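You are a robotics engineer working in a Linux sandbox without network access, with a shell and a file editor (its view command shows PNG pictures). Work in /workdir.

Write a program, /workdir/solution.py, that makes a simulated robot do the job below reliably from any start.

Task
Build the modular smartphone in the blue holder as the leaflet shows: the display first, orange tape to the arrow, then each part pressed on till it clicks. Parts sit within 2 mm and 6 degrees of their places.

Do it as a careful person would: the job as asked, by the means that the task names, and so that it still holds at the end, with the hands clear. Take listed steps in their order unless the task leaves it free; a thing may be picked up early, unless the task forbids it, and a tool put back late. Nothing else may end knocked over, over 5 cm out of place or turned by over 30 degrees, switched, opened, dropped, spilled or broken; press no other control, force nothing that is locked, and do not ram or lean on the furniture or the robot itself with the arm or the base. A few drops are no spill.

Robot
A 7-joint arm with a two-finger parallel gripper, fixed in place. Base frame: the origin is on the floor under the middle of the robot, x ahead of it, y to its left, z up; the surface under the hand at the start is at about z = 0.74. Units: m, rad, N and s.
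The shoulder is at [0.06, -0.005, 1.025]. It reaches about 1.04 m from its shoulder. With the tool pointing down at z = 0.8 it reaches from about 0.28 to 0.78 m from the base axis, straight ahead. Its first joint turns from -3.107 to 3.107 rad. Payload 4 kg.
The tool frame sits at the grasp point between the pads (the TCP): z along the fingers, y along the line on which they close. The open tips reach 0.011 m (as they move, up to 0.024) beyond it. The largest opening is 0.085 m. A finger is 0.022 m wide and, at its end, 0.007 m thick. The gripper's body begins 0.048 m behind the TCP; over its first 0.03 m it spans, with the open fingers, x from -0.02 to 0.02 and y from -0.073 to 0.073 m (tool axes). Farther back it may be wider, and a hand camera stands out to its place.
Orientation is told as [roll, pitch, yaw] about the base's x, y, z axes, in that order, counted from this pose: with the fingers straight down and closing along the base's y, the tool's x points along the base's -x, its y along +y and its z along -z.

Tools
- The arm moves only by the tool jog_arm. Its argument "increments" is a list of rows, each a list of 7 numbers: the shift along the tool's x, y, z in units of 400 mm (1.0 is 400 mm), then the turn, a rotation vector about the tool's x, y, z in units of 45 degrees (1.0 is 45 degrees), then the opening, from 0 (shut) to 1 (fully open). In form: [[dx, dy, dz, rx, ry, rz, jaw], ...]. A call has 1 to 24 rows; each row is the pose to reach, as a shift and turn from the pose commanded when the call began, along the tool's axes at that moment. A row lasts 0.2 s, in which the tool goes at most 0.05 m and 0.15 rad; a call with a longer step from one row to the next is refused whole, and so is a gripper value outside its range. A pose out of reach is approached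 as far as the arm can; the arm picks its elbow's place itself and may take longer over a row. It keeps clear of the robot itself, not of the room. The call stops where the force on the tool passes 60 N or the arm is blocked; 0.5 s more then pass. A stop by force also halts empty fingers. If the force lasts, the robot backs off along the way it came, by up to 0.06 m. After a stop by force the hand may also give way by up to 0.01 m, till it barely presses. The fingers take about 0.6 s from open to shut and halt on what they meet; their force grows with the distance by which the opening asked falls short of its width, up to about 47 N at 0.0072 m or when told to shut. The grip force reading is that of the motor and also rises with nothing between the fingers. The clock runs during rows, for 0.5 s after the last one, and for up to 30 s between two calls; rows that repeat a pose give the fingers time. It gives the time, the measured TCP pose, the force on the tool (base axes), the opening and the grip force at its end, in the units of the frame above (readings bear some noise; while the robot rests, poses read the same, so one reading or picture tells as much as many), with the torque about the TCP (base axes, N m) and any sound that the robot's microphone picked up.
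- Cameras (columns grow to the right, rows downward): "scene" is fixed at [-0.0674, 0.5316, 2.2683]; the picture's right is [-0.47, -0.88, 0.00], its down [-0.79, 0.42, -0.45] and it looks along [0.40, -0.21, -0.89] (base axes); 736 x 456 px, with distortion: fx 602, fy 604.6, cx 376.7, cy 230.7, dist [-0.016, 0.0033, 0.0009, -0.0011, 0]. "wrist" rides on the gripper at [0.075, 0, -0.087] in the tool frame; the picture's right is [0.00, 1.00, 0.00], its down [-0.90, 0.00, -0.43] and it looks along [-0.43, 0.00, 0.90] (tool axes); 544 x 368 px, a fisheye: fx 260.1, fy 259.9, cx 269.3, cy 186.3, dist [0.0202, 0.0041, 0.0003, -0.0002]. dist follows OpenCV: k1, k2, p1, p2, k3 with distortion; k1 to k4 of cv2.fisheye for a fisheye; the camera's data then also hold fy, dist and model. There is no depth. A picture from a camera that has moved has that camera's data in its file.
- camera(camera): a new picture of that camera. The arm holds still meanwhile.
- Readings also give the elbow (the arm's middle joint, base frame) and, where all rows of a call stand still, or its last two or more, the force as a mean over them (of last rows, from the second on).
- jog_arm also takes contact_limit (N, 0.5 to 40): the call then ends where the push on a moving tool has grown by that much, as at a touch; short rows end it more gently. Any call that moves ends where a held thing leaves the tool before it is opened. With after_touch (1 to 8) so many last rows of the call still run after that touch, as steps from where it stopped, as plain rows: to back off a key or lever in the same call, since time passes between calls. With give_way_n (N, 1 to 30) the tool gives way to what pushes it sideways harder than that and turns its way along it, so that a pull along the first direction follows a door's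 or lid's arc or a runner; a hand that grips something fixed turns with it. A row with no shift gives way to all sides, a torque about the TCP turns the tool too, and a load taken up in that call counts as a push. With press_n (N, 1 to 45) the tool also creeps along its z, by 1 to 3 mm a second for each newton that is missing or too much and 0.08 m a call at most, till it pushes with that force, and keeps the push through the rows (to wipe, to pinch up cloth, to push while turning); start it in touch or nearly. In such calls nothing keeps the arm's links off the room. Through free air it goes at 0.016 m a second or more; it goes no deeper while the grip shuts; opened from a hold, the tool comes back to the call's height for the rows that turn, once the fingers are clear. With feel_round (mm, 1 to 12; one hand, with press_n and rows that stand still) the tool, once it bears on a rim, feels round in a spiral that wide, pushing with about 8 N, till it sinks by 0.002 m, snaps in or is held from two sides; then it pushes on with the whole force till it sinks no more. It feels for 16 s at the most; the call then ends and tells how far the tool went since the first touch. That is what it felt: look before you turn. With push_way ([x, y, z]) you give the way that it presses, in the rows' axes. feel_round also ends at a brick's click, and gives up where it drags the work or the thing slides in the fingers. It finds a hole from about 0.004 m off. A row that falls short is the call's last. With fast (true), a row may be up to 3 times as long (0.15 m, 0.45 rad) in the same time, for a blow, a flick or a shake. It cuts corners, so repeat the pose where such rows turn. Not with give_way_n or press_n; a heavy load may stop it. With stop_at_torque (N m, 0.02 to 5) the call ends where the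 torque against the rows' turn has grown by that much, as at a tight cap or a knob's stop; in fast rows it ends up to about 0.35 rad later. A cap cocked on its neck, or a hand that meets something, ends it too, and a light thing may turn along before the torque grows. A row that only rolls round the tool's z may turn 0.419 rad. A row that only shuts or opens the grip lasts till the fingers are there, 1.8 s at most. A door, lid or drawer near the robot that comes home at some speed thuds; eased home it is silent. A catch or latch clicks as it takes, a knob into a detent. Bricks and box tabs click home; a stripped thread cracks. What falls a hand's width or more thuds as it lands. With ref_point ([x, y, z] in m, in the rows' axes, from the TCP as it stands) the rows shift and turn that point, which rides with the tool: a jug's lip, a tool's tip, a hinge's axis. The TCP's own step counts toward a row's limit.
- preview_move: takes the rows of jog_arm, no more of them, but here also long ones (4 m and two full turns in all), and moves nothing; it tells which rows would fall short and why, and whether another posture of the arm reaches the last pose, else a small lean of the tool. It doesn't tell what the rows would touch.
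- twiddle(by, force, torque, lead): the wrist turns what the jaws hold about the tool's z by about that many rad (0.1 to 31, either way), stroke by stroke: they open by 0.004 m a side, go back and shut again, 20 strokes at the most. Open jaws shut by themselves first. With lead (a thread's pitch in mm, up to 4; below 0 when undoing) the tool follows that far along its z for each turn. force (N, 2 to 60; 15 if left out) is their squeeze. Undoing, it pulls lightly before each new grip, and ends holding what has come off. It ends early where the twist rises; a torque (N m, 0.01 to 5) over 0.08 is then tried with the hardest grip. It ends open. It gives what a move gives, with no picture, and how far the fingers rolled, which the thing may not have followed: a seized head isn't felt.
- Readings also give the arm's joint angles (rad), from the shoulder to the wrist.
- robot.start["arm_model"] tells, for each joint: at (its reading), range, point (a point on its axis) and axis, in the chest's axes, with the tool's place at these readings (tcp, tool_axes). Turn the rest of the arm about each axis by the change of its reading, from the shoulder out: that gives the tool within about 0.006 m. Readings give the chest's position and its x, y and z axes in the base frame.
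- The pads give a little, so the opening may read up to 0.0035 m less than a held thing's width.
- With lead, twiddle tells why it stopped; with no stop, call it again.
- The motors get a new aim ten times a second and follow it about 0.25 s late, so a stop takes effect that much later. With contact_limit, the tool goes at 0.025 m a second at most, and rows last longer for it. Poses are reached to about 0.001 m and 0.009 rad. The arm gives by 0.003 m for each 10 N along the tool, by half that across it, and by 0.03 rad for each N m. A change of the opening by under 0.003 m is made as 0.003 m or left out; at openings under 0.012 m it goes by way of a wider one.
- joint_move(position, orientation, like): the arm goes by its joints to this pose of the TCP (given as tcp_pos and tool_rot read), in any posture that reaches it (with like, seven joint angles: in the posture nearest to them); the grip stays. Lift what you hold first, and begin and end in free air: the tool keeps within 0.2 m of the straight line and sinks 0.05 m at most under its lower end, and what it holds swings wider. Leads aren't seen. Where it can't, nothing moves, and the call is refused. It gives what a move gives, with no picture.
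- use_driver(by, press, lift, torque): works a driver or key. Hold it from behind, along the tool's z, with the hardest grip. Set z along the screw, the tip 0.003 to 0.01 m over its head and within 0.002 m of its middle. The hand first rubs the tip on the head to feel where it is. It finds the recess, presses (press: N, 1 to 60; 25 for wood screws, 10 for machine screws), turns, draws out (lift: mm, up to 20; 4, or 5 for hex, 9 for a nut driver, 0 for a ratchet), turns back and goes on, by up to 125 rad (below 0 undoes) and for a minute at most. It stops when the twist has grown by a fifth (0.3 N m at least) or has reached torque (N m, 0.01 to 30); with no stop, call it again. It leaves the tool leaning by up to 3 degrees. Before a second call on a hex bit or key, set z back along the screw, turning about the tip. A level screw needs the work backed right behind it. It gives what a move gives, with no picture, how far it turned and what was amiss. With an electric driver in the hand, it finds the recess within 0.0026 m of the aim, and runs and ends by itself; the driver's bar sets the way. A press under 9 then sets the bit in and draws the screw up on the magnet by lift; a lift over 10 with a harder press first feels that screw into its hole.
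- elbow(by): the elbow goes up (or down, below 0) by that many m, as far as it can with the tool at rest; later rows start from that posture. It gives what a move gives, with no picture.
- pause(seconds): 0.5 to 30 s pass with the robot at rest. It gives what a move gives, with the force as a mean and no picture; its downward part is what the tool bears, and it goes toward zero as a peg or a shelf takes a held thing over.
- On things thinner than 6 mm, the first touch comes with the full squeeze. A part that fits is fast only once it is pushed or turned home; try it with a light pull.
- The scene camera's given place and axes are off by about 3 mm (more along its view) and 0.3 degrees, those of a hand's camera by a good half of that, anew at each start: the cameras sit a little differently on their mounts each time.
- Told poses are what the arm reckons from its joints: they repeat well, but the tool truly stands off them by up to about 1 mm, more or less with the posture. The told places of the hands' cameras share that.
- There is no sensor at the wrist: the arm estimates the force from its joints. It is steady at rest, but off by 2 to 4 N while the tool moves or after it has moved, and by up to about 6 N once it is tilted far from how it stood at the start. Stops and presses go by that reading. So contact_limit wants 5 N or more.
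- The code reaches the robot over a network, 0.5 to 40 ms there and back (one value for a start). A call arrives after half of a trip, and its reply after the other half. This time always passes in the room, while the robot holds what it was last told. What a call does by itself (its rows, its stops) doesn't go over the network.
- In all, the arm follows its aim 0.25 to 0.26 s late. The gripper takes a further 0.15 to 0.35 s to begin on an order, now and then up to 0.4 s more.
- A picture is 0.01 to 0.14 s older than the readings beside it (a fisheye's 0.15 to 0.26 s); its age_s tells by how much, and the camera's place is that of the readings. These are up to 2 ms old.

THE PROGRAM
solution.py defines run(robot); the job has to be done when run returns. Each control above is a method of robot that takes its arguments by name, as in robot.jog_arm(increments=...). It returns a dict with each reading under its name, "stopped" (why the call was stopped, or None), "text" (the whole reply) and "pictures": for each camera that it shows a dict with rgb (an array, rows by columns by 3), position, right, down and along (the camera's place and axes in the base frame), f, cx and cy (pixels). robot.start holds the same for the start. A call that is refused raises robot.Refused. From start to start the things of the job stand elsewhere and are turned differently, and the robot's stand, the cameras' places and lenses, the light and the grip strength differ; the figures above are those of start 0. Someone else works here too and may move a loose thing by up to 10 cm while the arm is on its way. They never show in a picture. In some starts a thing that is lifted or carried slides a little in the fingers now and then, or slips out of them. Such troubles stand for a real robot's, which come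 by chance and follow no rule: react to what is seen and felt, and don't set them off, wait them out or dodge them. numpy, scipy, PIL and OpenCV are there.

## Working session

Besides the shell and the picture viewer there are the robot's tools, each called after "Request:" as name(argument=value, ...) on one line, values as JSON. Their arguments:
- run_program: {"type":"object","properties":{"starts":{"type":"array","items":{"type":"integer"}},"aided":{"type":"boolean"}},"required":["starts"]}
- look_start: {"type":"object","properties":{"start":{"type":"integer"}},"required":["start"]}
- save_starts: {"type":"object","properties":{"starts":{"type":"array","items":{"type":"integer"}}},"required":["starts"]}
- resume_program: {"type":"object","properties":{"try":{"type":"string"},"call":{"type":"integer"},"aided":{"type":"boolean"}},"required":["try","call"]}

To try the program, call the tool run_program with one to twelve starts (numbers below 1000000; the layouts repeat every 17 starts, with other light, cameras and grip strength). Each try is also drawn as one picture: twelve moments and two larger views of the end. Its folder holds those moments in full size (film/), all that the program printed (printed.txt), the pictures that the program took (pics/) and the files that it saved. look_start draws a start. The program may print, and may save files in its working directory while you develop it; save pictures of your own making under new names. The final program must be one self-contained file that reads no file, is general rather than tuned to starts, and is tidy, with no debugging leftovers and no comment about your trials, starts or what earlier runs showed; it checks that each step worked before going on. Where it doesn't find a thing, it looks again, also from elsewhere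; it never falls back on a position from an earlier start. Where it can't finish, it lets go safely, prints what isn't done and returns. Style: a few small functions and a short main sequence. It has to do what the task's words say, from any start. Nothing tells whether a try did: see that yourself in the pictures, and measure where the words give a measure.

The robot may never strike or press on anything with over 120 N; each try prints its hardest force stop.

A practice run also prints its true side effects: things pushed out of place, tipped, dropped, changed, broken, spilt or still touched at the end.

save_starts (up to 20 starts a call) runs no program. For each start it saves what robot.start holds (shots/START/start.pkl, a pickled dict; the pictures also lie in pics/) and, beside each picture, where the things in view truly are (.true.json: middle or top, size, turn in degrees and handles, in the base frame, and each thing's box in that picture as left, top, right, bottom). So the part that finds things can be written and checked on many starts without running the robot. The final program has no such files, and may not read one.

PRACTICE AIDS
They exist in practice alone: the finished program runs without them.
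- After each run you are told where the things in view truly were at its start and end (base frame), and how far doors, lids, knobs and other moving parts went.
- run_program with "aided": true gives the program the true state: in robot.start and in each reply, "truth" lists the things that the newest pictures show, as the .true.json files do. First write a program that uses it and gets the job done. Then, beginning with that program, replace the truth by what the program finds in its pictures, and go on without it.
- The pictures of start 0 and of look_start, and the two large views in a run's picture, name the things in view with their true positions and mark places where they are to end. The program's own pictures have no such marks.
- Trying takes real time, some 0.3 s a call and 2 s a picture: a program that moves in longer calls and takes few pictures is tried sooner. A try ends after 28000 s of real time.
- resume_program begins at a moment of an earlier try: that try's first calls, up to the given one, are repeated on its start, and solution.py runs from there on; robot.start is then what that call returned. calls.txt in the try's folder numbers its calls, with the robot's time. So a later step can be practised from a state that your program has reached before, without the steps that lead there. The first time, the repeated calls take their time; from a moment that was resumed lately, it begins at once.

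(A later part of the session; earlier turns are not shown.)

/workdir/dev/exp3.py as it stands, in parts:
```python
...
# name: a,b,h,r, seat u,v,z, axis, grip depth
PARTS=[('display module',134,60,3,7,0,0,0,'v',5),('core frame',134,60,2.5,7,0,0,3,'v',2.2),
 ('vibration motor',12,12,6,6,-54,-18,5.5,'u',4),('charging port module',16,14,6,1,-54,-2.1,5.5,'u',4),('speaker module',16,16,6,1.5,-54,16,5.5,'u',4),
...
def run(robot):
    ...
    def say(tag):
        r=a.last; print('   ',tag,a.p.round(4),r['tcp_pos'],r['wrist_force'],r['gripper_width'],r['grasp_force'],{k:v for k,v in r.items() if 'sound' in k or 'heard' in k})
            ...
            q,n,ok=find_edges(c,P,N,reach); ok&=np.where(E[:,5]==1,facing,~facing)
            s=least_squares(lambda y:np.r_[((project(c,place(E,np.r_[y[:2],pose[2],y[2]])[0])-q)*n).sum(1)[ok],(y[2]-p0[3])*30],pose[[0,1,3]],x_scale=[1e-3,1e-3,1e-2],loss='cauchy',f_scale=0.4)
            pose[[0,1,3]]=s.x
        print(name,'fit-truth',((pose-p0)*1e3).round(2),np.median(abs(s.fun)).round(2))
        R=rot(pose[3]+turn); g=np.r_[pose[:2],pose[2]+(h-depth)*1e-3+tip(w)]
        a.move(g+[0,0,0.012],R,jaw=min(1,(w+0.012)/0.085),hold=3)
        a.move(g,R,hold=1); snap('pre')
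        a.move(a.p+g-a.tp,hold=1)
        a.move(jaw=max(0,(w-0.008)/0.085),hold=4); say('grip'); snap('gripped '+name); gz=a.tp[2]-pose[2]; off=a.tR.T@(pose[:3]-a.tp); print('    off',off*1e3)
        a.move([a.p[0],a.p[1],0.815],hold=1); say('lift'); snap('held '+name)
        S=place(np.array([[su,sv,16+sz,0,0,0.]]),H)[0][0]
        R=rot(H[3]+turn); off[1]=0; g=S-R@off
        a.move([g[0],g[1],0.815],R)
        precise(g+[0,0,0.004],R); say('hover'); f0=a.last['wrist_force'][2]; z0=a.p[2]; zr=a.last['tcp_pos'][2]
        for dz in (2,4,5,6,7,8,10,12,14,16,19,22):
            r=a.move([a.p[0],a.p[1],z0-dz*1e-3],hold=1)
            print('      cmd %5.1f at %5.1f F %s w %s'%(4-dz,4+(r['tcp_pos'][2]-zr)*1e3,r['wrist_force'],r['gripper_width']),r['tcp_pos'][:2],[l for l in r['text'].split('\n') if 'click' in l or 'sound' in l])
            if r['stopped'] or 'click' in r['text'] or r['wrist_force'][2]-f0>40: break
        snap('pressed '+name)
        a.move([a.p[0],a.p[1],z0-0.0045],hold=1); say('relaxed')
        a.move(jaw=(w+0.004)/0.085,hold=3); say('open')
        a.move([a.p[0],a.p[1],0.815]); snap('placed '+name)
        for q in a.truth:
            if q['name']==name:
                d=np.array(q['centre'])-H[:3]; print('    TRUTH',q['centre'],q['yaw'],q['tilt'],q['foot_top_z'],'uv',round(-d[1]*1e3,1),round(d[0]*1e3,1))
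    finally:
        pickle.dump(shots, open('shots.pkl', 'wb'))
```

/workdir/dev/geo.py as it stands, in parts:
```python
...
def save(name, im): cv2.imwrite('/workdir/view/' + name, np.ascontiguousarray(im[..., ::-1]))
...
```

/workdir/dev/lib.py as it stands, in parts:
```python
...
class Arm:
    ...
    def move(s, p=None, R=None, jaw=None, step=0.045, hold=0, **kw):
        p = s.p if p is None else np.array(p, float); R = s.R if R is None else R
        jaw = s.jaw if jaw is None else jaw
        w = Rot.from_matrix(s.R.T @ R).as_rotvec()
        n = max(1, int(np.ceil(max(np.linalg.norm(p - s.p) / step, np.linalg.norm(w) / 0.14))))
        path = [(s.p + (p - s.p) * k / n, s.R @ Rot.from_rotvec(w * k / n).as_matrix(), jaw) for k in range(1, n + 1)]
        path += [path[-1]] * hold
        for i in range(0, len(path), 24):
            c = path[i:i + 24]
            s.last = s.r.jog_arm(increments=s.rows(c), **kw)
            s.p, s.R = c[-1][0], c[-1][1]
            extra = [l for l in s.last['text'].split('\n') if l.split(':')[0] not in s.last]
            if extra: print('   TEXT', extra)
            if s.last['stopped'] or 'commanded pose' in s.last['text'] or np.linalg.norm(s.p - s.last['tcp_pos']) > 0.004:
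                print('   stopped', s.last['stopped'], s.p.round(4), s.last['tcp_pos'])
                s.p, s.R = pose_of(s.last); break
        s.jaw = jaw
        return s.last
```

```bash
cd /workdir; cat $(ls -d runs/* | tail -1)/printed.txt | cut -c1-170 | head -130
```

```text
display module fit-truth [-0.27  0.57  0.    3.87] 0.18
    grip [0.415  0.2973 0.7689] [0.4143, 0.2971, 0.7692] [-1.6, 2.7, 0.6] 0.06 69.9 {}
    off [-0.1174 -0.2675 17.3095]
    lift [0.415  0.2973 0.815 ] [0.4145, 0.2966, 0.8156] [-0.2, 1.3, 0.9] 0.06 69.8 {}
    err [-0.03  0.41  0.26] [-0.29  0.07 -0.08]
    hover [0.5346 0.0456 0.7769] [0.5349, 0.0453, 0.7775] [-0.8, 1.5, 1.5] 0.06 69.0 {}
      cmd   2.0 at   1.5 F [-0.9, 1.6, 1.3] w 0.06 [0.5351, 0.0456] []
      cmd   0.0 at   0.2 F [-1.0, 2.3, 1.4] w 0.06 [0.535, 0.0456] []
      cmd  -1.0 at  -0.3 F [-1.3, 1.7, 2.7] w 0.06 [0.5353, 0.0454] []
      cmd  -2.0 at  -0.3 F [-1.5, 1.7, 4.7] w 0.06 [0.5355, 0.0454] []
      cmd  -3.0 at  -0.4 F [-3.6, 1.1, 9.3] w 0.06 [0.5356, 0.0453] []
   stopped None [0.5346 0.0456 0.7689] [0.5356, 0.0453, 0.7731]
      cmd  -4.0 at  -0.4 F [-5.5, 1.4, 11.9] w 0.06 [0.5356, 0.0453] []
   stopped None [0.5356 0.0453 0.7669] [0.5355, 0.0453, 0.773]
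      cmd  -6.0 at  -0.5 F [-4.9, 0.8, 19.9] w 0.06 [0.5355, 0.0453] []
   stopped None [0.5355 0.0453 0.7649] [0.5354, 0.0455, 0.7724]
      cmd  -8.0 at  -1.1 F [-10.6, 0.2, 36.2] w 0.06 [0.5354, 0.0455] []
   stopped None [0.5354 0.0455 0.7629] [0.5352, 0.0455, 0.7688]
      cmd -10.0 at  -4.7 F [-13.6, -0.2, 48.4] w 0.06 [0.5352, 0.0455] []
    relaxed [0.5352 0.0455 0.7724] [0.5352, 0.0455, 0.7687] [-11.6, 0.2, 41.3] 0.06 67.4 {}
    open [0.5352 0.0455 0.7724] [0.5352, 0.0457, 0.7687] [0.3, 2.5, 2.3] 0.0644 0.0 {}
   stopped None [0.5352 0.0455 0.815 ] [0.535, 0.0457, 0.7917]
    TRUTH [0.535, 0.045, 0.757] -90.0 0 [0.756, 0.759] uv 0.6 0.3
core frame fit-truth [-0.34  0.23  0.    3.86] 0.15
    grip [0.5081 0.2951 0.7708] [0.5094, 0.2947, 0.7712] [-0.3, 3.1, 3.4] 0.06 66.1 {}
    off [ 0.1024 -0.5817 18.965 ]
    lift [0.5081 0.2951 0.815 ] [0.5093, 0.2946, 0.8155] [-0.8, 2.9, 0.6] 0.06 66.0 {}
   stopped stopped in row 3: the held thing left the tool; the commanded pose is now the measured one [0.5347 0.0455 0.815 ] [0.5188, 0.1996, 0.8146]
    err [0.81 0.61 0.4 ] [ 0.1   0.08 -0.04]
    hover [0.5354 0.045  0.7817] [0.5356, 0.0456, 0.7823] [-1.4, 0.8, 2.4] 0.0528 0.0 {}
      cmd   2.0 at   1.5 F [-0.7, 1.2, 2.5] w 0.0528 [0.5352, 0.0443] []
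      cmd   0.0 at   0.5 F [-2.4, 0.8, 5.9] w 0.0528 [0.5353, 0.0447] []
      cmd  -1.0 at   0.4 F [-2.1, 0.6, 7.5] w 0.0528 [0.5354, 0.0447] []
      cmd  -2.0 at   0.4 F [-2.7, 0.9, 9.1] w 0.0528 [0.5354, 0.0447] []
      cmd  -3.0 at   0.3 F [-3.4, 0.7, 11.1] w 0.0528 [0.5355, 0.0447] []
   stopped None [0.5354 0.045  0.7737] [0.5356, 0.0447, 0.7785]
      cmd  -4.0 at   0.2 F [-3.8, 0.9, 13.1] w 0.0532 [0.5356, 0.0447] []
   stopped None [0.5356 0.0447 0.7717] [0.5358, 0.0448, 0.7789]
      cmd  -6.0 at   0.6 F [-6.9, 0.3, 24.3] w 0.0516 [0.5358, 0.0448] []
   stopped None [0.5358 0.0448 0.7697] [0.5387, 0.0453, 0.7757]
      cmd  -8.0 at  -2.6 F [-6.3, 2.2, 33.4] w 0.0556 [0.5387, 0.0453] []
   stopped None [0.5387 0.0453 0.7677] [0.5388, 0.0452, 0.7756]
      cmd -10.0 at  -2.7 F [-11.3, 1.5, 47.8] w 0.0548 [0.5388, 0.0452] []
    relaxed [0.5388 0.0452 0.7772] [0.5388, 0.0452, 0.7757] [-11.1, 1.5, 45.3] 0.0544 19.4 {}
    open [0.5388 0.0452 0.7772] [0.5395, 0.0456, 0.7787] [-0.2, 0.4, 1.1] 0.064 0.0 {}
   stopped None [0.5388 0.0452 0.815 ] [0.5353, 0.0449, 0.79]
    TRUTH [0.524, 0.255, 0.758] -88.0 3 [0.752, 0.764] uv -209.4 -10.7
vibration motor fit-truth [-0.87  0.13  0.   -0.01] 0.17
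    grip [ 0.3742 -0.1887  0.7795] [0.374, -0.1888, 0.779] [-0.2, 2.4, 0.6] 0.012 45.0 {}
    off [ 0.5454 -0.0037 26.6865]
    lift [ 0.3742 -0.1887  0.815 ] [0.3743, -0.1889, 0.8141] [-0.3, 1.8, 0.7] 0.012 44.7 {}
    err [-1.03 -0.39 -0.26] [-0.2   0.1  -0.24]
    hover [0.5156 0.0984 0.7926] [0.5156, 0.0987, 0.7916] [-0.8, 0.6, 2.3] 0.012 45.4 {}
      cmd   2.0 at   2.3 F [-0.5, 0.4, 2.2] w 0.012 [0.5155, 0.0988] []
      cmd   0.0 at  -0.3 F [-1.5, 0.3, 3.2] w 0.012 [0.5157, 0.0984] []
      cmd  -1.0 at  -0.9 F [-1.0, 0.8, 3.1] w 0.012 [0.5162, 0.0985] []
      cmd  -2.0 at  -2.2 F [0.3, 1.0, 3.1] w 0.012 [0.5159, 0.0985] []
      cmd  -3.0 at  -2.0 F [0.2, 1.0, 3.2] w 0.012 [0.516, 0.0985] []
      cmd  -4.0 at  -3.5 F [-0.7, 0.7, 6.1] w 0.012 [0.5161, 0.0985] []
      cmd  -6.0 at  -5.0 F [0.6, 1.8, 5.5] w 0.012 [0.5164, 0.0985] []
      cmd  -8.0 at  -5.0 F [-0.7, 1.4, 9.7] w 0.012 [0.5164, 0.0985] []
   stopped None [0.5156 0.0984 0.7786] [0.5164, 0.0985, 0.7826]
      cmd -10.0 at  -5.0 F [-2.2, 0.9, 13.8] w 0.012 [0.5164, 0.0985] []
   stopped None [0.5164 0.0985 0.7766] [0.5165, 0.0985, 0.7826]
      cmd -12.0 at  -5.0 F [-5.6, 0.2, 25.7] w 0.012 [0.5165, 0.0985] []
   stopped None [0.5165 0.0985 0.7736] [0.5166, 0.0985, 0.7826]
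      cmd -15.0 at  -5.0 F [-11.0, -0.6, 43.7] w 0.012 [0.5166, 0.0985] []
   stopped None [0.5166 0.0985 0.7881] [0.5168, 0.0986, 0.7826]
    relaxed [0.5168 0.0986 0.7826] [0.5168, 0.0986, 0.7826] [-7.7, -0.1, 31.4] 0.012 45.1 {}
    open [0.5168 0.0986 0.7826] [0.5171, 0.0981, 0.7828] [-1.6, 0.1, 3.7] 0.016 0.1 {}
   stopped None [0.5168 0.0986 0.815 ] [0.5157, 0.0984, 0.8012]
    TRUTH [0.519, 0.099, 0.762] -90.0 0 [0.759, 0.765] uv -53.4 -15.7
charging port module fit-truth [-0.8   1.64  0.    5.06] 0.25
    grip [ 0.3785 -0.1363  0.7773] [0.379, -0.1359, 0.7786] [-1.8, 1.4, 2.7] 0.016 43.9 {}
    off [-0.4233  0.271  26.6962]
    lift [ 0.3785 -0.1363  0.815 ] [0.3793, -0.1367, 0.8163] [-1.3, 0.7, 0.8] 0.016 43.8 {}
    err [-0.48  0.15  0.08] [-0.15  0.21  0.01]
    hover [0.5323 0.0989 0.793 ] [0.533, 0.099, 0.7923] [-0.8, 0.8, 2.4] 0.016 43.9 {}
      cmd   2.0 at   1.9 F [-1.2, 0.8, 2.1] w 0.016 [0.5331, 0.0992] []
      cmd   0.0 at  -0.0 F [-1.8, 0.7, 2.1] w 0.016 [0.5329, 0.0991] []
      cmd  -1.0 at  -1.0 F [-1.9, 0.7, 2.7] w 0.016 [0.533, 0.0991] []
      cmd  -2.0 at  -2.1 F [-0.7, 1.1, 2.4] w 0.016 [0.5327, 0.099] []
      cmd  -3.0 at  -3.2 F [-2.0, 0.5, 2.6] w 0.016 [0.5329, 0.0988] []
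      cmd  -4.0 at  -3.3 F [-2.4, -0.1, 7.7] w 0.016 [0.5331, 0.0988] []
      cmd  -6.0 at  -3.4 F [-1.7, -0.2, 11.2] w 0.016 [0.5332, 0.0987] []
      cmd  -8.0 at  -3.6 F [-2.1, -0.7, 10.0] w 0.016 [0.5334, 0.0988] []
   stopped None [0.5323 0.0989 0.779 ] [0.5338, 0.099, 0.7843]
      cmd -10.0 at  -4.0 F [-3.6, -0.6, 18.4] w 0.016 [0.5338, 0.099] []
   stopped None [0.5338 0.099  0.777 ] [0.5349, 0.0986, 0.7823]
      cmd -12.0 at  -6.0 F [-3.3, 0.1, 24.6] w 0.016 [0.5349, 0.0986] []
   stopped None [0.5349 0.0986 0.774 ] [0.5361, 0.0987, 0.7821]
      cmd -15.0 at  -6.2 F [-6.0, -1.9, 34.5] w 0.016 [0.5361, 0.0987] []
   stopped stopped in row 2: the force on the tool passed its limit at 60 N (the readings are from after the stop); the commanded pose is now the measured one [0.5361 0.0
      cmd -18.0 at  -5.5 F [-1.1, 1.4, 2.4] w 0.016 [0.5365, 0.0988] []
    relaxed [0.5365 0.0988 0.7885] [0.5375, 0.0985, 0.7878] [-1.1, 1.3, 2.2] 0.016 43.8 {}
    open [0.5365 0.0988 0.7885] [0.5375, 0.0985, 0.7878] [-0.9, 1.6, 2.0] 0.0196 0.2 {}
    TRUTH [0.536, 0.1, 0.762] -91.0 0 [0.759, 0.765] uv -54.4 1.3
speaker module fit-truth [-0.41  1.7   0.   -1.45] 0.26
    grip [ 0.3809 -0.0841  0.7806] [0.382, -0.0842, 0.7785] [-2.1, 2.6, -0.4] 0.016 45.6 {}
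    off [-0.3511  0.1551 26.6358]
    lift [ 0.3809 -0.0841  0.815 ] [0.3816, -0.0841, 0.813] [-1.1, 1.8, 0.7] 0.016 46.3 {}
    err [-0.09 -0.09 -0.12] [-0.24 -0.06 -0.31]
    hover [0.5504 0.0988 0.7926] [0.5514, 0.0987, 0.792] [-1.5, 2.7, 1.1] 0.016 45.4 {}
      cmd   2.0 at   2.6 F [-1.7, 2.9, 1.4] w 0.016 [0.5513, 0.0987] []
      cmd   0.0 at   0.5 F [-1.3, 2.9, 2.5] w 0.016 [0.5516, 0.0985] []
      cmd  -1.0 at   0.4 F [-1.5, 3.2, 5.0] w 0.016 [0.5518, 0.0985] []
      cmd  -2.0 at  -0.0 F [-1.5, 2.7, 5.9] w 0.016 [0.5519, 0.0987] []
      cmd  -3.0 at   0.1 F [-2.1, 3.0, 8.2] w 0.016 [0.5522, 0.0999] []
      cmd  -4.0 at  -0.0 F [-2.5, 2.6, 9.6] w 0.016 [0.5522, 0.0999] []
   stopped None [0.5504 0.0988 0.7826] [0.5523, 0.1, 0.7879]
      cmd  -6.0 at  -0.1 F [-3.8, 2.1, 13.3] w 0.016 [0.5523, 0.1] []
      cmd  -8.0 at  -3.7 F [-2.7, 0.9, 19.9] w 0.016 [0.553, 0.0996] []
   stopped None [0.5523 0.1    0.7786] [0.553, 0.0996, 0.7842]
      cmd -10.0 at  -3.8 F [-2.7, 1.9, 22.1] w 0.016 [0.553, 0.0996] []
   stopped None [0.553  0.0996 0.7766] [0.5532, 0.0994, 0.7836]
      cmd -12.0 at  -4.4 F [-6.9, 0.8, 35.3] w 0.016 [0.5532, 0.0994] []
   stopped None [0.5532 0.0994 0.7736] [0.5534, 0.0993, 0.783]
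      cmd -15.0 at  -5.0 F [-12.3, -1.9, 52.6] w 0.016 [0.5534, 0.0993] []
   stopped None [0.5534 0.0993 0.7881] [0.5534, 0.0992, 0.783]
    relaxed [0.5534 0.0992 0.783 ] [0.5534, 0.0992, 0.783] [-8.6, -1.9, 43.8] 0.016 47.5 {}
    open [0.5534 0.0992 0.783 ] [0.5528, 0.0981, 0.7832] [-0.6, -0.8, 1.1] 0.02 0.0 {}
   stopped None [0.5534 0.0992 0.815 ] [0.5513, 0.0995, 0.7927]
    TRUTH [0.553, 0.098, 0.762] -91.0 0 [0.759, 0.765] uv -52.4 18.3
module bracket fit-truth [0.54 1.43 0.   8.3 ] 0.31
    grip [ 0.5482 -0.2509  0.7799] [0.5471, -0.2509, 0.7785] [-1.1, 2.6, 1.4] 0.018 48.1 {}
    off [-0.2189  0.4047 26.4705]
    lift [ 0.5482 -0.2509  0.815 ] [0.5472, -0.2514, 0.8142] [-1.0, 2.7, 2.7] 0.018 47.7 {}
    err [-0.61 -0.11 -0.23] [-0.34  0.1  -0.1 ]
    hover [0.5344 0.0989 0.7943] [0.5345, 0.0987, 0.7938] [-0.4, 2.5, 1.7] 0.018 47.9 {}
      cmd   2.0 at   2.7 F [-1.1, 2.6, 1.8] w 0.018 [0.5348, 0.0989] []
```

```bash
cd /workdir; python3 -c "
import sys; sys.path.insert(0,'dev')
from geo import *
S=pickle.load(open('runs/006_start15/shots.pkl','rb'))
def im(c,h=75,w=120,f=2.1): return cv2.resize(c['rgb'][::-1,::-1][150-h-20:150+h+20,274-w:274+w],None,fx=f,fy=f,interpolation=cv2.INTER_CUBIC)
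tags=['held display module','gripped core frame','held core frame','held vibration motor','held speaker module','held module bracket','held charging coil','held teal back shell','held lens ring']
q=[im([s for s in S if s[0]==t][0][1]) for t in tags]
save('a.png',np.vstack([np.hstack(q[i*3:i*3+3]) for i in range(3)]))
"; grep -n "left the tool\|click\|thud\|sound\|TEXT" runs/006_start15/printed.txt | cut -c1-220 | head; grep " grip \| lift " runs/006_start15/printed.txt | awk '{print $1,$(NF-2),$(NF-1)}' | tr '\n' ';'
```

```text
28:   stopped stopped in row 3: the held thing left the tool; the commanded pose is now the measured one [0.5347 0.0455 0.815 ] [0.5188, 0.1996, 0.8146]
139:   stopped stopped in row 2: the held thing left the tool; the commanded pose is now the measured one [0.5374 0.1006 0.7823] [0.5401, 0.1006, 0.79]
145:   stopped stopped in row 4: the held thing left the tool; the commanded pose is now the measured one [0.4113 0.1824 0.774 ] [0.4114, 0.1828, 0.7742]
274:   stopped stopped in row 2: the held thing left the tool; the commanded pose is now the measured one [ 0.4266 -0.2443  0.815 ] [0.4266, -0.2446, 0.814]
grip 0.06 69.9;lift 0.06 69.8;grip 0.06 66.1;lift 0.06 66.0;grip 0.012 45.0;lift 0.012 44.7;grip 0.016 43.9;lift 0.016 43.8;grip 0.016 45.6;lift 0.016 46.3;grip 0.018 48.1;lift 0.018 47.7;grip 0.042 0.0;lift 0.0448 0.1;grip 0.012 46.3;lift 0.012 46.5;grip 0.012 46.0;lift 0.012 45.9;grip 0.0044 2.4;lift 0.004 0.1;grip 0.012 44.7;lift 0.012 44.4;grip 0.0 61.0;lift 0.0 0.0;grip 0.012 70.4;lift 0.012 70.7;grip 0.0344 1.3;lift 0.0344 0.1;grip 0.0456 69.2;lift 0.0456 69.2;grip 0.06 69.4;lift 0.06 70.0;grip 0.0096 0.1;lift 0.0096 0.1;grip 0.0136 50.2;lift 0.0136 50.3;grip 0.0136 49.1;lift 0.0136 50.4;
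```

View /workdir/view/a.png

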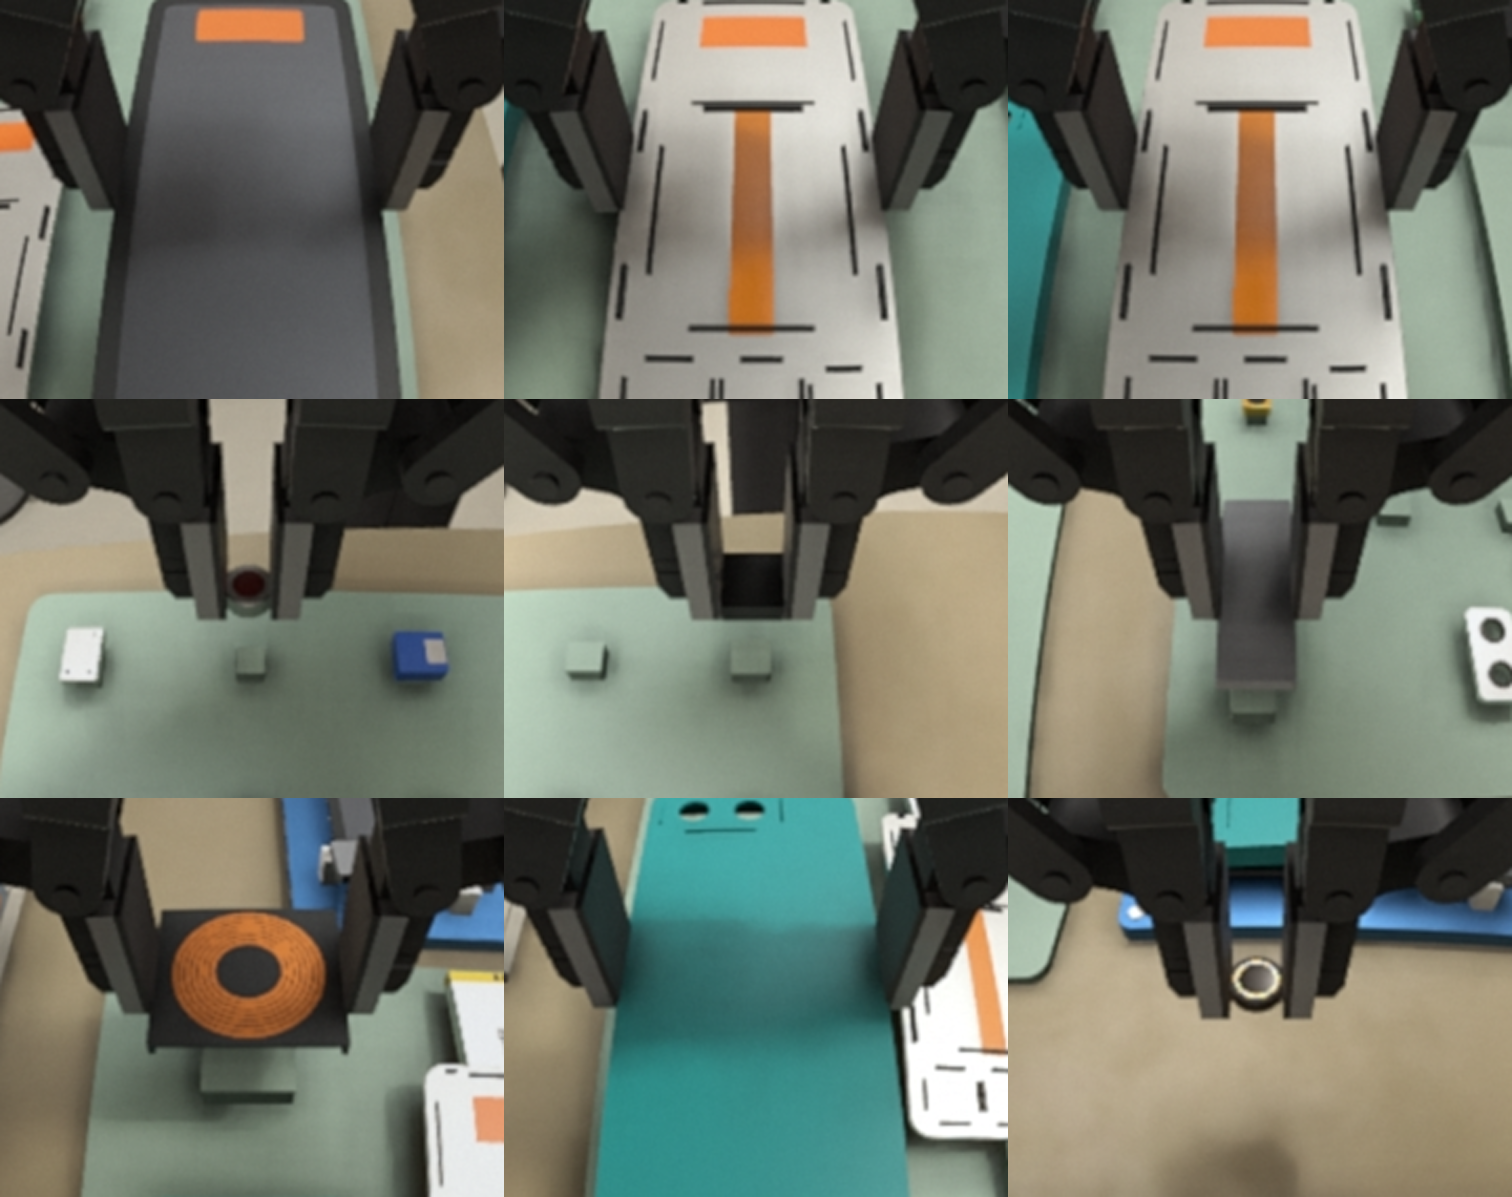

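```bash
cd /workdir; python3 - <<'EOF'
import pickle,json,re
s=open('dev/lib.py').read()
s=s.replace(" or np.linalg.norm(s.p - s.last['tcp_pos']) > 0.004","")
open('dev/lib.py','w').write(s)
s=open('dev/exp3.py').read()
s=s.replace("""            print('      cmd %5.1f at %5.1f F %s w %s'%(4-dz,4+(r['tcp_pos'][2]-zr)*1e3,r['wrist_force'],r['gripper_width']),r['tcp_pos'][:2],[l for l in r['text'].split('\\n') if 'click' in l or 'sound' in l])
""","""            print('      %d: %.1f F %s xy %s'%(4-dz,4+(r['tcp_pos'][2]-zr)*1e3,r['wrist_force'],((np.array(r['tcp_pos'][:2])-xy0)*1e3).round(1)),*[l for l in r['text'].split('\\n') if 'click' in l or 'sound' in l])
""").replace("zr=a.last['tcp_pos'][2]","zr=a.last['tcp_pos'][2]; xy0=np.array(a.last['tcp_pos'][:2])").replace("(2,4,5,6,7,8,10,12,14,16,19,22)","(3,5,7,9,11,13,15,17,19,22)")
s=s.replace("say('grip'); ","").replace("; print('    off',off*1e3)","").replace(" say('hover');","").replace("; say('relaxed')","").replace("; say('open')","")
s=s.replace("a.move([g[0],g[1],0.815],R)\n","a.move([g[0],g[1],0.815],R,step=0.025)\n        if a.last['stopped']: return\n").replace("(134,60,2.5,7,0,0,3,'v',2.2)","")
s=s.replace("134,60,2.5,7,0,0,3,'v',2.2","134,60,2.5,7,0,0,3,'v',2.5")
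open('dev/exp3.py','w').write(s)
open('dev/mk3.py','w').write('''
import pickle,json
x=pickle.load(open('/workdir/dev/x15b.pkl','rb'))
T={}
for c in ['scene','wrist']:
    for t in json.load(open(f'/workdir/shots/15/pics/000_{c}.true.json'))['things']: T[t['name']]=(t['name'],t['centre'],t['yaw'],t['foot_top_z'][0])
src=open('/workdir/dev/geo.py').read()+open('/workdir/dev/edge.py').read().replace('from geo import *','')+open('/workdir/dev/lib.py').read()+f"XCAL={x[:10].tolist()}\\nKNOWN={list(T.values())}\\n"+open('/workdir/dev/exp3.py').read()
open('/workdir/solution.py','w').write(src)
''')
EOF
python3 dev/mk3.py
```

```text
(no output)
```

Request:
run_program(starts=[15], aided=true)

```text
start 15: the program ran to its end; ended at 507 s after 571 calls; force stops 0; side effects: none; picture: runs/007_start15/film.png
truly, at the start (base frame, m): display module middle [0.414, 0.297, 0.753], turned -91.0 degrees; core frame middle [0.509, 0.295, 0.754], turned -91.0 degrees; speaker module middle [0.382, -0.085, 0.755], turned -94.0 degrees; charging port module middle [0.379, -0.137, 0.755], turned -94.0 degrees; vibration motor middle [0.375, -0.188, 0.755], turned -94.0 degrees; module bracket middle [0.546, -0.252, 0.754], turned -94.0 degrees; logic board middle [0.412, 0.183, 0.753], turned -91.0 degrees; processor shield middle [0.372, -0.24, 0.754], turned -94.0 degrees; radio shield middle [0.437, -0.088, 0.754], turned -94.0 degrees; sim holder middle [0.434, -0.14, 0.754], turned -94.0 degrees; wide camera middle [0.43, -0.192, 0.754], turned -94.0 degrees; zoom camera middle [0.427, -0.244, 0.754], turned -94.0 degrees; earpiece module middle [0.492, -0.092, 0.754], turned -94.0 degrees; slim battery middle [0.507, 0.181, 0.755], turned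 -91.0 degrees; charging coil middle [0.602, 0.18, 0.754], turned -91.0 degrees; teal back shell middle [0.604, 0.294, 0.755], turned -91.0 degrees
truly, at the end (base frame, m): display module middle [0.535, 0.045, 0.757], turned -90.0 degrees; core frame middle [0.517, 0.296, 0.754], turned -91.0 degrees; module bracket middle [0.547, -0.26, 0.753], turned -94.0 degrees; logic board middle [0.403, 0.183, 0.753], turned -90.0 degrees; zoom camera middle [0.528, -0.005, 0.761], turned -84.0 degrees; teal back shell middle [0.534, 0.044, 0.766], turned -88.0 degrees; camera bezel middle [0.552, -0.177, 0.754], turned -94.0 degrees; lens ring middle [0.554, -0.011, 0.771], turned 116.0 degrees; lens ring middle [0.448, -0.204, 0.747], turned 7.0 degrees; module parts board middle [0.472, -0.169, 0.748], turned -94.0 degrees; phone leaflet middle [0.789, 0.045, 0.873], turned -90.0 degrees; housing parts board middle [0.508, 0.255, 0.749], turned -91.0 degrees; spares board middle [0.51, -0.425, 0.749], turned -90.0 degrees
.1] xy [ 2.4 -0.4]
      -11: 0.2 F [-4.0, 1.6, 22.1] xy [ 2.4 -0.5]
      -13: 0.1 F [-5.3, 0.2, 26.7] xy [ 2.4 -0.5]
      -15: 0.0 F [-5.7, 0.0, 29.9] xy [ 2.4 -0.5]
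      -18: -0.3 F [-8.3, -0.1, 36.2] xy [ 2.3 -0.7]
    TRUTH [0.535, 0.045, 0.766] -90.0 4 [0.759, 0.774] uv 0.6 0.3
camera bezel fit-truth [0.11 0.29 0.   2.5 ] 0.1
    lift [ 0.5521 -0.174   0.815 ] [0.5518, -0.1742, 0.8146] [-0.7, 0.4, -0.6] 0.0096 0.1 {}
    err [ 0.04  0.03 -0.08] [0.05 0.13 0.1 ]
      1: 0.5 F [0.8, 2.9, 4.0] xy [-0.8  0.6]
      -1: -1.5 F [0.1, 2.7, 3.3] xy [0.1 0.2]
      -3: -3.6 F [0.2, 2.6, 3.7] xy [-0.2  0.5]
      -5: -4.1 F [-1.0, 2.5, 5.5] xy [0.1 0.5]
      -7: -4.4 F [-2.1, 2.7, 9.5] xy [0.1 0.5]
      -9: -4.6 F [-3.2, 2.6, 13.4] xy [0.1 0.4]
      -11: -5.2 F [-3.5, 2.4, 15.5] xy [0.1 0.1]
      -13: -5.4 F [-4.9, 2.3, 19.1] xy [ 0.2 -0.1]
      -15: -5.5 F [-4.7, 2.1, 22.5] xy [0.1 0. ]
      -18: -5.6 F [-6.5, 2.1, 28.2] xy [0.2 0.1]
    TRUTH [0.552, -0.177, 0.754] -94.0 0 [0.752, 0.756] uv 222.6 17.3
lens ring fit-truth [-1.38 -0.66  0.   -0.  ] 0.02
    lift [0.6367 0.0125 0.815 ] [0.6369, 0.0124, 0.8145] [-2.4, 1.9, -0.6] 0.0132 70.2 {}
    err [ 0.58 -0.16 -0.3 ] [ 0.21 -0.03  0.04]
      1: 1.5 F [-2.5, 2.7, 1.5] xy [0.1 0.2]
      -1: -0.5 F [-2.3, 2.5, 1.6] xy [-0.2  0. ]
      -3: -2.7 F [-2.9, 2.4, 1.7] xy [-0.1 -0.1]
      -5: -4.5 F [-3.1, 1.6, 0.5] xy [-0.2  0.1]
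      -7: -5.6 F [-2.0, 1.8, 2.9] xy [0.5 0.3]
      -9: -5.8 F [-2.4, 2.9, 6.3] xy [0.5 0.3]
      -11: -5.9 F [-3.4, 3.1, 10.1] xy [0.5 0.4]
      -13: -6.1 F [-4.4, 2.9, 13.8] xy [0.6 0.5]
      -15: -6.1 F [-5.1, 2.9, 16.0] xy [0.7 0.6]
      -18: -6.1 F [-6.7, 3.0, 21.3] xy [0.8 0.4]
    TRUTH [0.553, -0.011, 0.771] 116.0 5 [0.768, 0.774] uv 56.6 18.3
lens ring fit-truth [-1.74 -1.88  0.    0.05] 0.13
    lift [ 0.515  -0.1446  0.815 ] [0.515, -0.1447, 0.8151] [-0.3, 0.5, 0.1] 0.006 0.0 {}
    err [-0.06  0.25  0.58] [-0.2  -0.13  0.1 ]
      1: 0.8 F [-1.6, 3.5, 2.1] xy [0.1 0. ]
      -1: -1.3 F [-1.0, 3.8, 2.5] xy [0.1 0.2]
      -3: -3.2 F [-0.5, 3.6, 1.9] xy [ 0.3 -0.1]
      -5: -4.5 F [-1.7, 3.1, 3.3] xy [0.4 0. ]
      -7: -5.8 F [-2.5, 2.9, 5.4] xy [0.  0.1]
      -9: -5.9 F [-3.1, 3.1, 8.0] xy [0.  0.1]
      -11: -6.0 F [-4.4, 3.1, 11.7] xy [0.  0.1]
      -13: -6.1 F [-5.5, 3.1, 15.8] xy [0.  0.1]
      -15: -6.2 F [-6.4, 3.2, 19.6] xy [0.1 0.1]
      -18: -6.3 F [-8.1, 3.3, 25.7] xy [0.2 0.1]
    TRUTH [0.554, -0.011, 0.771] 116.0 5 [0.768, 0.774] uv 56.6 19.3
```

```bash
cd /workdir; cat $(ls -d runs/* | tail -1)/printed.txt | cut -c1-150 | head -100
```

```text
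display module fit-truth [-0.13  0.85  0.    3.85] 0.26
    lift [0.4137 0.2979 0.815 ] [0.4141, 0.2977, 0.8144] [-0.3, 0.8, 1.0] 0.06 68.9 {}
    err [0.36 0.42 0.35] [-0.03 -0.29 -0.05]
      1: 0.6 F [-1.2, 2.3, 1.7] xy [-0.2  0.1]
      -1: -0.1 F [-2.1, 2.6, 4.6] xy [ 0.  -0.1]
      -3: -0.3 F [-3.0, 3.2, 7.4] xy [ 0.2 -0.1]
      -5: -0.4 F [-6.0, 1.5, 13.6] xy [ 0.2 -0.1]
      -7: -0.4 F [-3.7, 1.2, 14.5] xy [ 0.2 -0.1]
      -9: -0.4 F [-8.5, 0.6, 23.2] xy [ 0.2 -0.1]
      -11: -0.7 F [-8.2, 0.7, 24.2] xy [ 0.1 -0.1]
      -13: -1.2 F [-7.6, 0.9, 24.3] xy [ 0.1 -0.1]
      -15: -1.8 F [-9.6, 0.4, 29.5] xy [0.  0.1]
      -18: -2.0 F [-10.7, 0.4, 33.5] xy [0.  0.1]
    TRUTH [0.535, 0.045, 0.757] -90.0 0 [0.756, 0.759] uv 0.6 0.3
core frame fit-truth [-0.28  0.76  0.    3.07] 0.14
    lift [0.5089 0.2953 0.815 ] [0.509, 0.295, 0.8154] [-0.6, 1.6, 0.8] 0.0508 0.1 {}
    err [ 0.07 -0.3   0.24] [ 0.02 -0.17 -0.21]
      1: 0.6 F [-1.6, 1.8, 2.0] xy [-0.3 -0.1]
      -1: 0.1 F [-1.8, 1.5, 5.1] xy [ 0.  -0.1]
      -3: -0.1 F [-2.0, 0.7, 7.7] xy [-0.1 -0.1]
      -5: -0.2 F [-3.1, 0.5, 11.6] xy [0. 0.]
      -7: -0.3 F [-4.0, 0.1, 15.8] xy [0.1 0. ]
      -9: -0.4 F [-4.9, 0.2, 19.9] xy [0.3 0. ]
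      -11: -0.1 F [-6.1, -0.1, 23.8] xy [0.7 0.1]
      -13: -0.1 F [-6.4, 0.7, 27.2] xy [0.8 0.1]
      -15: -0.2 F [-7.6, 0.8, 29.8] xy [1.  0.1]
      -18: -0.6 F [-8.4, 0.3, 36.4] xy [1.4 0. ]
    TRUTH [0.517, 0.296, 0.754] -91.0 0 [0.752, 0.757] uv -250.4 -17.7
vibration motor fit-truth [-0.1   0.62  0.   -0.  ] 0.31
    lift [ 0.3746 -0.1883  0.815 ] [0.3752, -0.1886, 0.8151] [-2.3, 3.3, 1.3] 0.012 48.6 {}
    err [ 0.7   0.1  -0.59] [-0.04  0.25  0.03]
      1: 1.0 F [-0.5, 0.5, 2.3] xy [ 0.1 -0.1]
      -1: -1.1 F [0.1, 0.8, 2.5] xy [0.1 0. ]
      -3: -2.2 F [-0.2, 1.2, 3.5] xy [-0.1 -0.3]
      -5: -4.4 F [-0.2, 1.1, 4.3] xy [ 0.3 -0.4]
      -7: -4.8 F [-1.4, 1.2, 8.2] xy [ 0.4 -0.4]
      -9: -4.8 F [-2.6, 0.9, 12.0] xy [ 0.5 -0.3]
      -11: -4.8 F [-2.1, 1.7, 15.7] xy [ 0.5 -0.4]
      -13: -4.8 F [-2.3, 0.8, 19.1] xy [ 0.5 -0.3]
      -15: -4.8 F [-3.4, 0.5, 23.1] xy [ 0.6 -0.3]
      -18: -4.8 F [-5.4, 0.0, 29.1] xy [ 0.6 -0.3]
    TRUTH [0.517, 0.099, 0.762] -90.0 0 [0.759, 0.765] uv -53.4 -17.7
charging port module fit-truth [-0.71  1.69  0.    4.74] 0.24
    lift [ 0.3781 -0.1356  0.815 ] [0.3788, -0.1365, 0.8148] [-0.1, 0.9, 1.0] 0.016 46.0 {}
    err [0.52 0.05 0.52] [0.25 0.06 0.39]
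      1: 0.7 F [-2.3, 2.4, 2.6] xy [-0.1  0. ]
      -1: -1.2 F [-2.0, 1.6, 2.1] xy [0.2 0. ]
      -3: -3.3 F [-1.5, 1.0, 2.4] xy [-0.2  0. ]
      -5: -3.7 F [-2.2, 1.2, 4.4] xy [0.2 0.1]
      -7: -3.9 F [-2.9, 0.9, 8.9] xy [0.8 0. ]
      -9: -4.0 F [-2.5, 0.6, 13.9] xy [1.2 0.1]
      -11: -4.3 F [-2.3, 0.6, 14.8] xy [ 1.4 -0.1]
      -13: -5.1 F [-2.7, 0.2, 16.9] xy [ 2.1 -0.1]
      -15: -6.3 F [-2.8, 0.5, 17.5] xy [ 2.4 -0.2]
      -18: -6.9 F [-2.8, 0.8, 23.2] xy [2.6 0. ]
    TRUTH [0.533, 0.1, 0.762] -90.0 0 [0.759, 0.765] uv -54.4 -1.7
speaker module fit-truth [0.36 1.5  0.   2.32] 0.21
    lift [ 0.3824 -0.084   0.815 ] [0.3833, -0.0842, 0.815] [-1.1, 1.6, 0.9] 0.016 70.2 {}
    err [ 1.17 -0.02  0.16] [-0.26  0.05 -0.01]
      1: 1.1 F [0.3, 1.7, 2.5] xy [0.  0.1]
      -1: -0.9 F [0.0, 1.8, 2.7] xy [ 0.  -0.1]
      -3: -2.9 F [-0.7, 2.5, 3.0] xy [ 0.  -0.1]
      -5: -3.4 F [-0.7, 2.6, 5.3] xy [ 0.4 -0.1]
      -7: -3.4 F [-2.3, 1.8, 8.6] xy [ 0.4 -0.1]
      -9: -3.4 F [-3.6, 1.6, 12.5] xy [ 0.4 -0.1]
      -11: -3.4 F [-4.5, 1.4, 15.7] xy [ 0.4 -0.1]
      -13: -3.6 F [-5.9, 1.2, 19.5] xy [0.2 0.1]
      -15: -3.6 F [-7.2, 0.8, 23.6] xy [0.3 0. ]
      -18: -3.6 F [-8.9, 0.6, 29.1] xy [0.3 0.1]
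    TRUTH [0.552, 0.099, 0.762] -90.0 0 [0.759, 0.765] uv -53.4 17.3
module bracket fit-truth [ 0.28  1.43  0.   -0.75] 0.13
    lift [ 0.5459 -0.2512  0.815 ] [0.5465, -0.2511, 0.8158] [-0.4, 2.5, 0.7] 0.0092 0.1 {}
    err [-0.04  0.29  0.15] [-0.31  0.02 -0.28]
      1: 1.0 F [-0.5, 3.3, 1.8] xy [0.  0.2]
      -1: -0.8 F [-0.6, 2.9, 1.8] xy [0.1 0.2]
      -3: -2.7 F [-0.4, 2.7, 1.6] xy [0.  0.1]
      -5: -3.6 F [-0.2, 2.6, 4.4] xy [ 1.3 -0.1]
      -7: -3.7 F [0.1, 2.5, 7.0] xy [ 1.3 -0.2]
      -9: -3.9 F [0.2, 2.3, 9.6] xy [2.2 0. ]
      -11: -3.5 F [0.6, 2.6, 13.7] xy [ 2.6 -0.1]
      -13: -3.5 F [-1.4, 2.2, 19.0] xy [ 3.2 -0.1]
      -15: -3.7 F [-4.2, 1.8, 26.6] xy [3.6 0.1]
      -18: -4.0 F [-4.1, 2.5, 27.2] xy [3.4 0.2]
    TRUTH [0.547, -0.26, 0.753] -94.0 45 [0.745, 0.761] uv 305.6 12.3
logic board fit-truth [-0.12  0.08  0.    9.82] 0.54
   stopped stopped in row 5: the held thing left the tool; the commanded pose is now the measured one [0.4123 0.1826 0.7732] [0.4134, 0.183, 0.7752]
    lift [0.4134 0.183  0.815 ] [0.4135, 0.1825, 0.8149] [-1.0, 2.8, -0.7] 0.044 0.0 {}
    err [0.41 0.95 0.08] [-0.12  0.01  0.06]
      1: 0.9 F [-1.1, 2.9, 1.7] xy [ 0.  -0.1]
      -1: -1.0 F [-1.3, 2.5, 1.0] xy [-0.1  0. ]
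      -3: -3.1 F [-1.2, 2.6, 1.3] xy [-0.1  0. ]
      -5: -4.3 F [-0.6, 2.7, 3.6] xy [-0.1  0.2]
      -7: -4.5 F [-1.7, 2.5, 7.8] xy [0.  0.2]
      -9: -4.6 F [-2.8, 2.5, 11.8] xy [0.1 0.2]
      -11: -4.7 F [-3.4, 2.4, 13.9] xy [0.2 0.2]
      -13: -4.8 F [-4.3, 2.2, 17.9] xy [0.3 0.2]
      -15: -4.8 F [-4.5, 3.3, 21.3] xy [0.4 0.2]
      -18: -4.8 F [-4.9, 2.4, 26.7] xy [0.5 0. ]
    TRUTH [0.403, 0.183, 0.753] -90.0 0 [0.752, 0.755] uv -137.4 -131.7
sim holder fit-truth [-0.55  1.02  0.    3.88] 0.1
```

```bash
cd /workdir; cat > dev/t3.py <<'EOF'
import sys; sys.path.insert(0,'dev')
from geo import *
th=np.arcsin(0.43); MOUNT=np.array([[0,1,0],[-np.cos(th),0,-np.sin(th)],[-np.sin(th),0,np.cos(th)]]).T
def tool(c):
    A=np.array([c['right'],c['down'],c['along']]).T; u,_,vt=np.linalg.svd(A); R=u@vt@MOUNT.T
    return c['position']-R@[0.0751,0,-0.0874],R
def tip(w): return 0.011+np.sqrt(0.0575**2-(w/2-0.0055)**2)-0.044
S=pickle.load(open('runs/007_start15/shots.pkl','rb'))
def im(c,h=40,w=110,f=3.4): return cv2.resize(c['rgb'][::-1,::-1][145-h:145+h,274-w:274+w],None,fx=f,fy=f,interpolation=cv2.INTER_CUBIC)
q=[]
for i,s in enumerate(S):
    if s[0].startswith('gripped'):
        p=S[i-1]
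        print(s[0],'pre tip',(tool(p[1])[0][2]-tip(p[5])).round(4),p[5],'grip tip',(tool(s[1])[0][2]-tip(s[5])).round(4),s[5], 'held',S[i+1][5], ((tool(s[1])[0]-tool(p[1])[0])*1e3).round(1))
        if any(k in s[0] for k in('frame','board','bracket','bezel','display')): q.append(np.hstack([im(p[1]),im(s[1])]))
save('a.png',np.vstack(q))
EOF
python3 dev/t3.py
```

```text
gripped display module pre tip 0.7535 0.0724 grip tip 0.7503 0.06 held 0.06 [-0.4  0.7  0.2]
gripped core frame pre tip 0.7555 0.0724 grip tip 0.7509 0.0508 held 0.0508 [ 0.5 -0.2  0.7]
gripped vibration motor pre tip 0.754 0.0236 grip tip 0.754 0.012 held 0.012 [ 0.1 -1.6  0.4]
gripped charging port module pre tip 0.7539 0.028 grip tip 0.7543 0.016 held 0.016 [ 0.2 -0.1  1. ]
gripped speaker module pre tip 0.7538 0.0284 grip tip 0.7544 0.016 held 0.016 [ 0.7 -0.8  1.2]
gripped module bracket pre tip 0.7544 0.0304 grip tip 0.7561 0.0092 held 0.0092 [ 0.1 -1.1  2.5]
gripped logic board pre tip 0.7543 0.0644 grip tip 0.7531 0.044 held 0.044 [1.6 0.1 3. ]
gripped sim holder pre tip 0.7537 0.0236 grip tip 0.7537 0.012 held 0.012 [ 1.  -0.7  0.3]
gripped radio shield pre tip 0.7541 0.0244 grip tip 0.7541 0.012 held 0.012 [ 0.4 -0.4  0.4]
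gripped processor shield pre tip 0.7536 0.0236 grip tip 0.7535 0.012 held 0.012 [ 1.8 -0.9  0.3]
gripped earpiece module pre tip 0.7543 0.0236 grip tip 0.7532 0.012 held 0.012 [ 0.6 -0.6 -0.7]
gripped zoom camera pre tip 0.7539 0.024 grip tip 0.7537 0.012 held 0.012 [ 1.3 -1.1  0.2]
gripped wide camera pre tip 0.7538 0.0244 grip tip 0.7537 0.012 held 0.012 [ 1.5 -1.3  0.3]
gripped slim battery pre tip 0.7565 0.0544 grip tip 0.7535 0.042 held 0.042 [-0.3  0.  -0.8]
gripped charging coil pre tip 0.7561 0.0584 grip tip 0.7533 0.0456 held 0.0456 [ 1.1  0.7 -0.4]
gripped teal back shell pre tip 0.7561 0.072 grip tip 0.7536 0.06 held 0.06 [1.5 0.2 0.8]
gripped camera bezel pre tip 0.7529 0.0288 grip tip 0.7557 0.0096 held 0.0096 [ 0.9 -0.7  3.5]
gripped lens ring pre tip 0.7417 0.0264 grip tip 0.7405 0.0132 held 0.0132 [-0.2 -1.6 -0.7]
gripped lens ring pre tip 0.7459 0.026 grip tip 0.7463 0.006 held 0.006 [ 1.7 -1.2  0.8]
```

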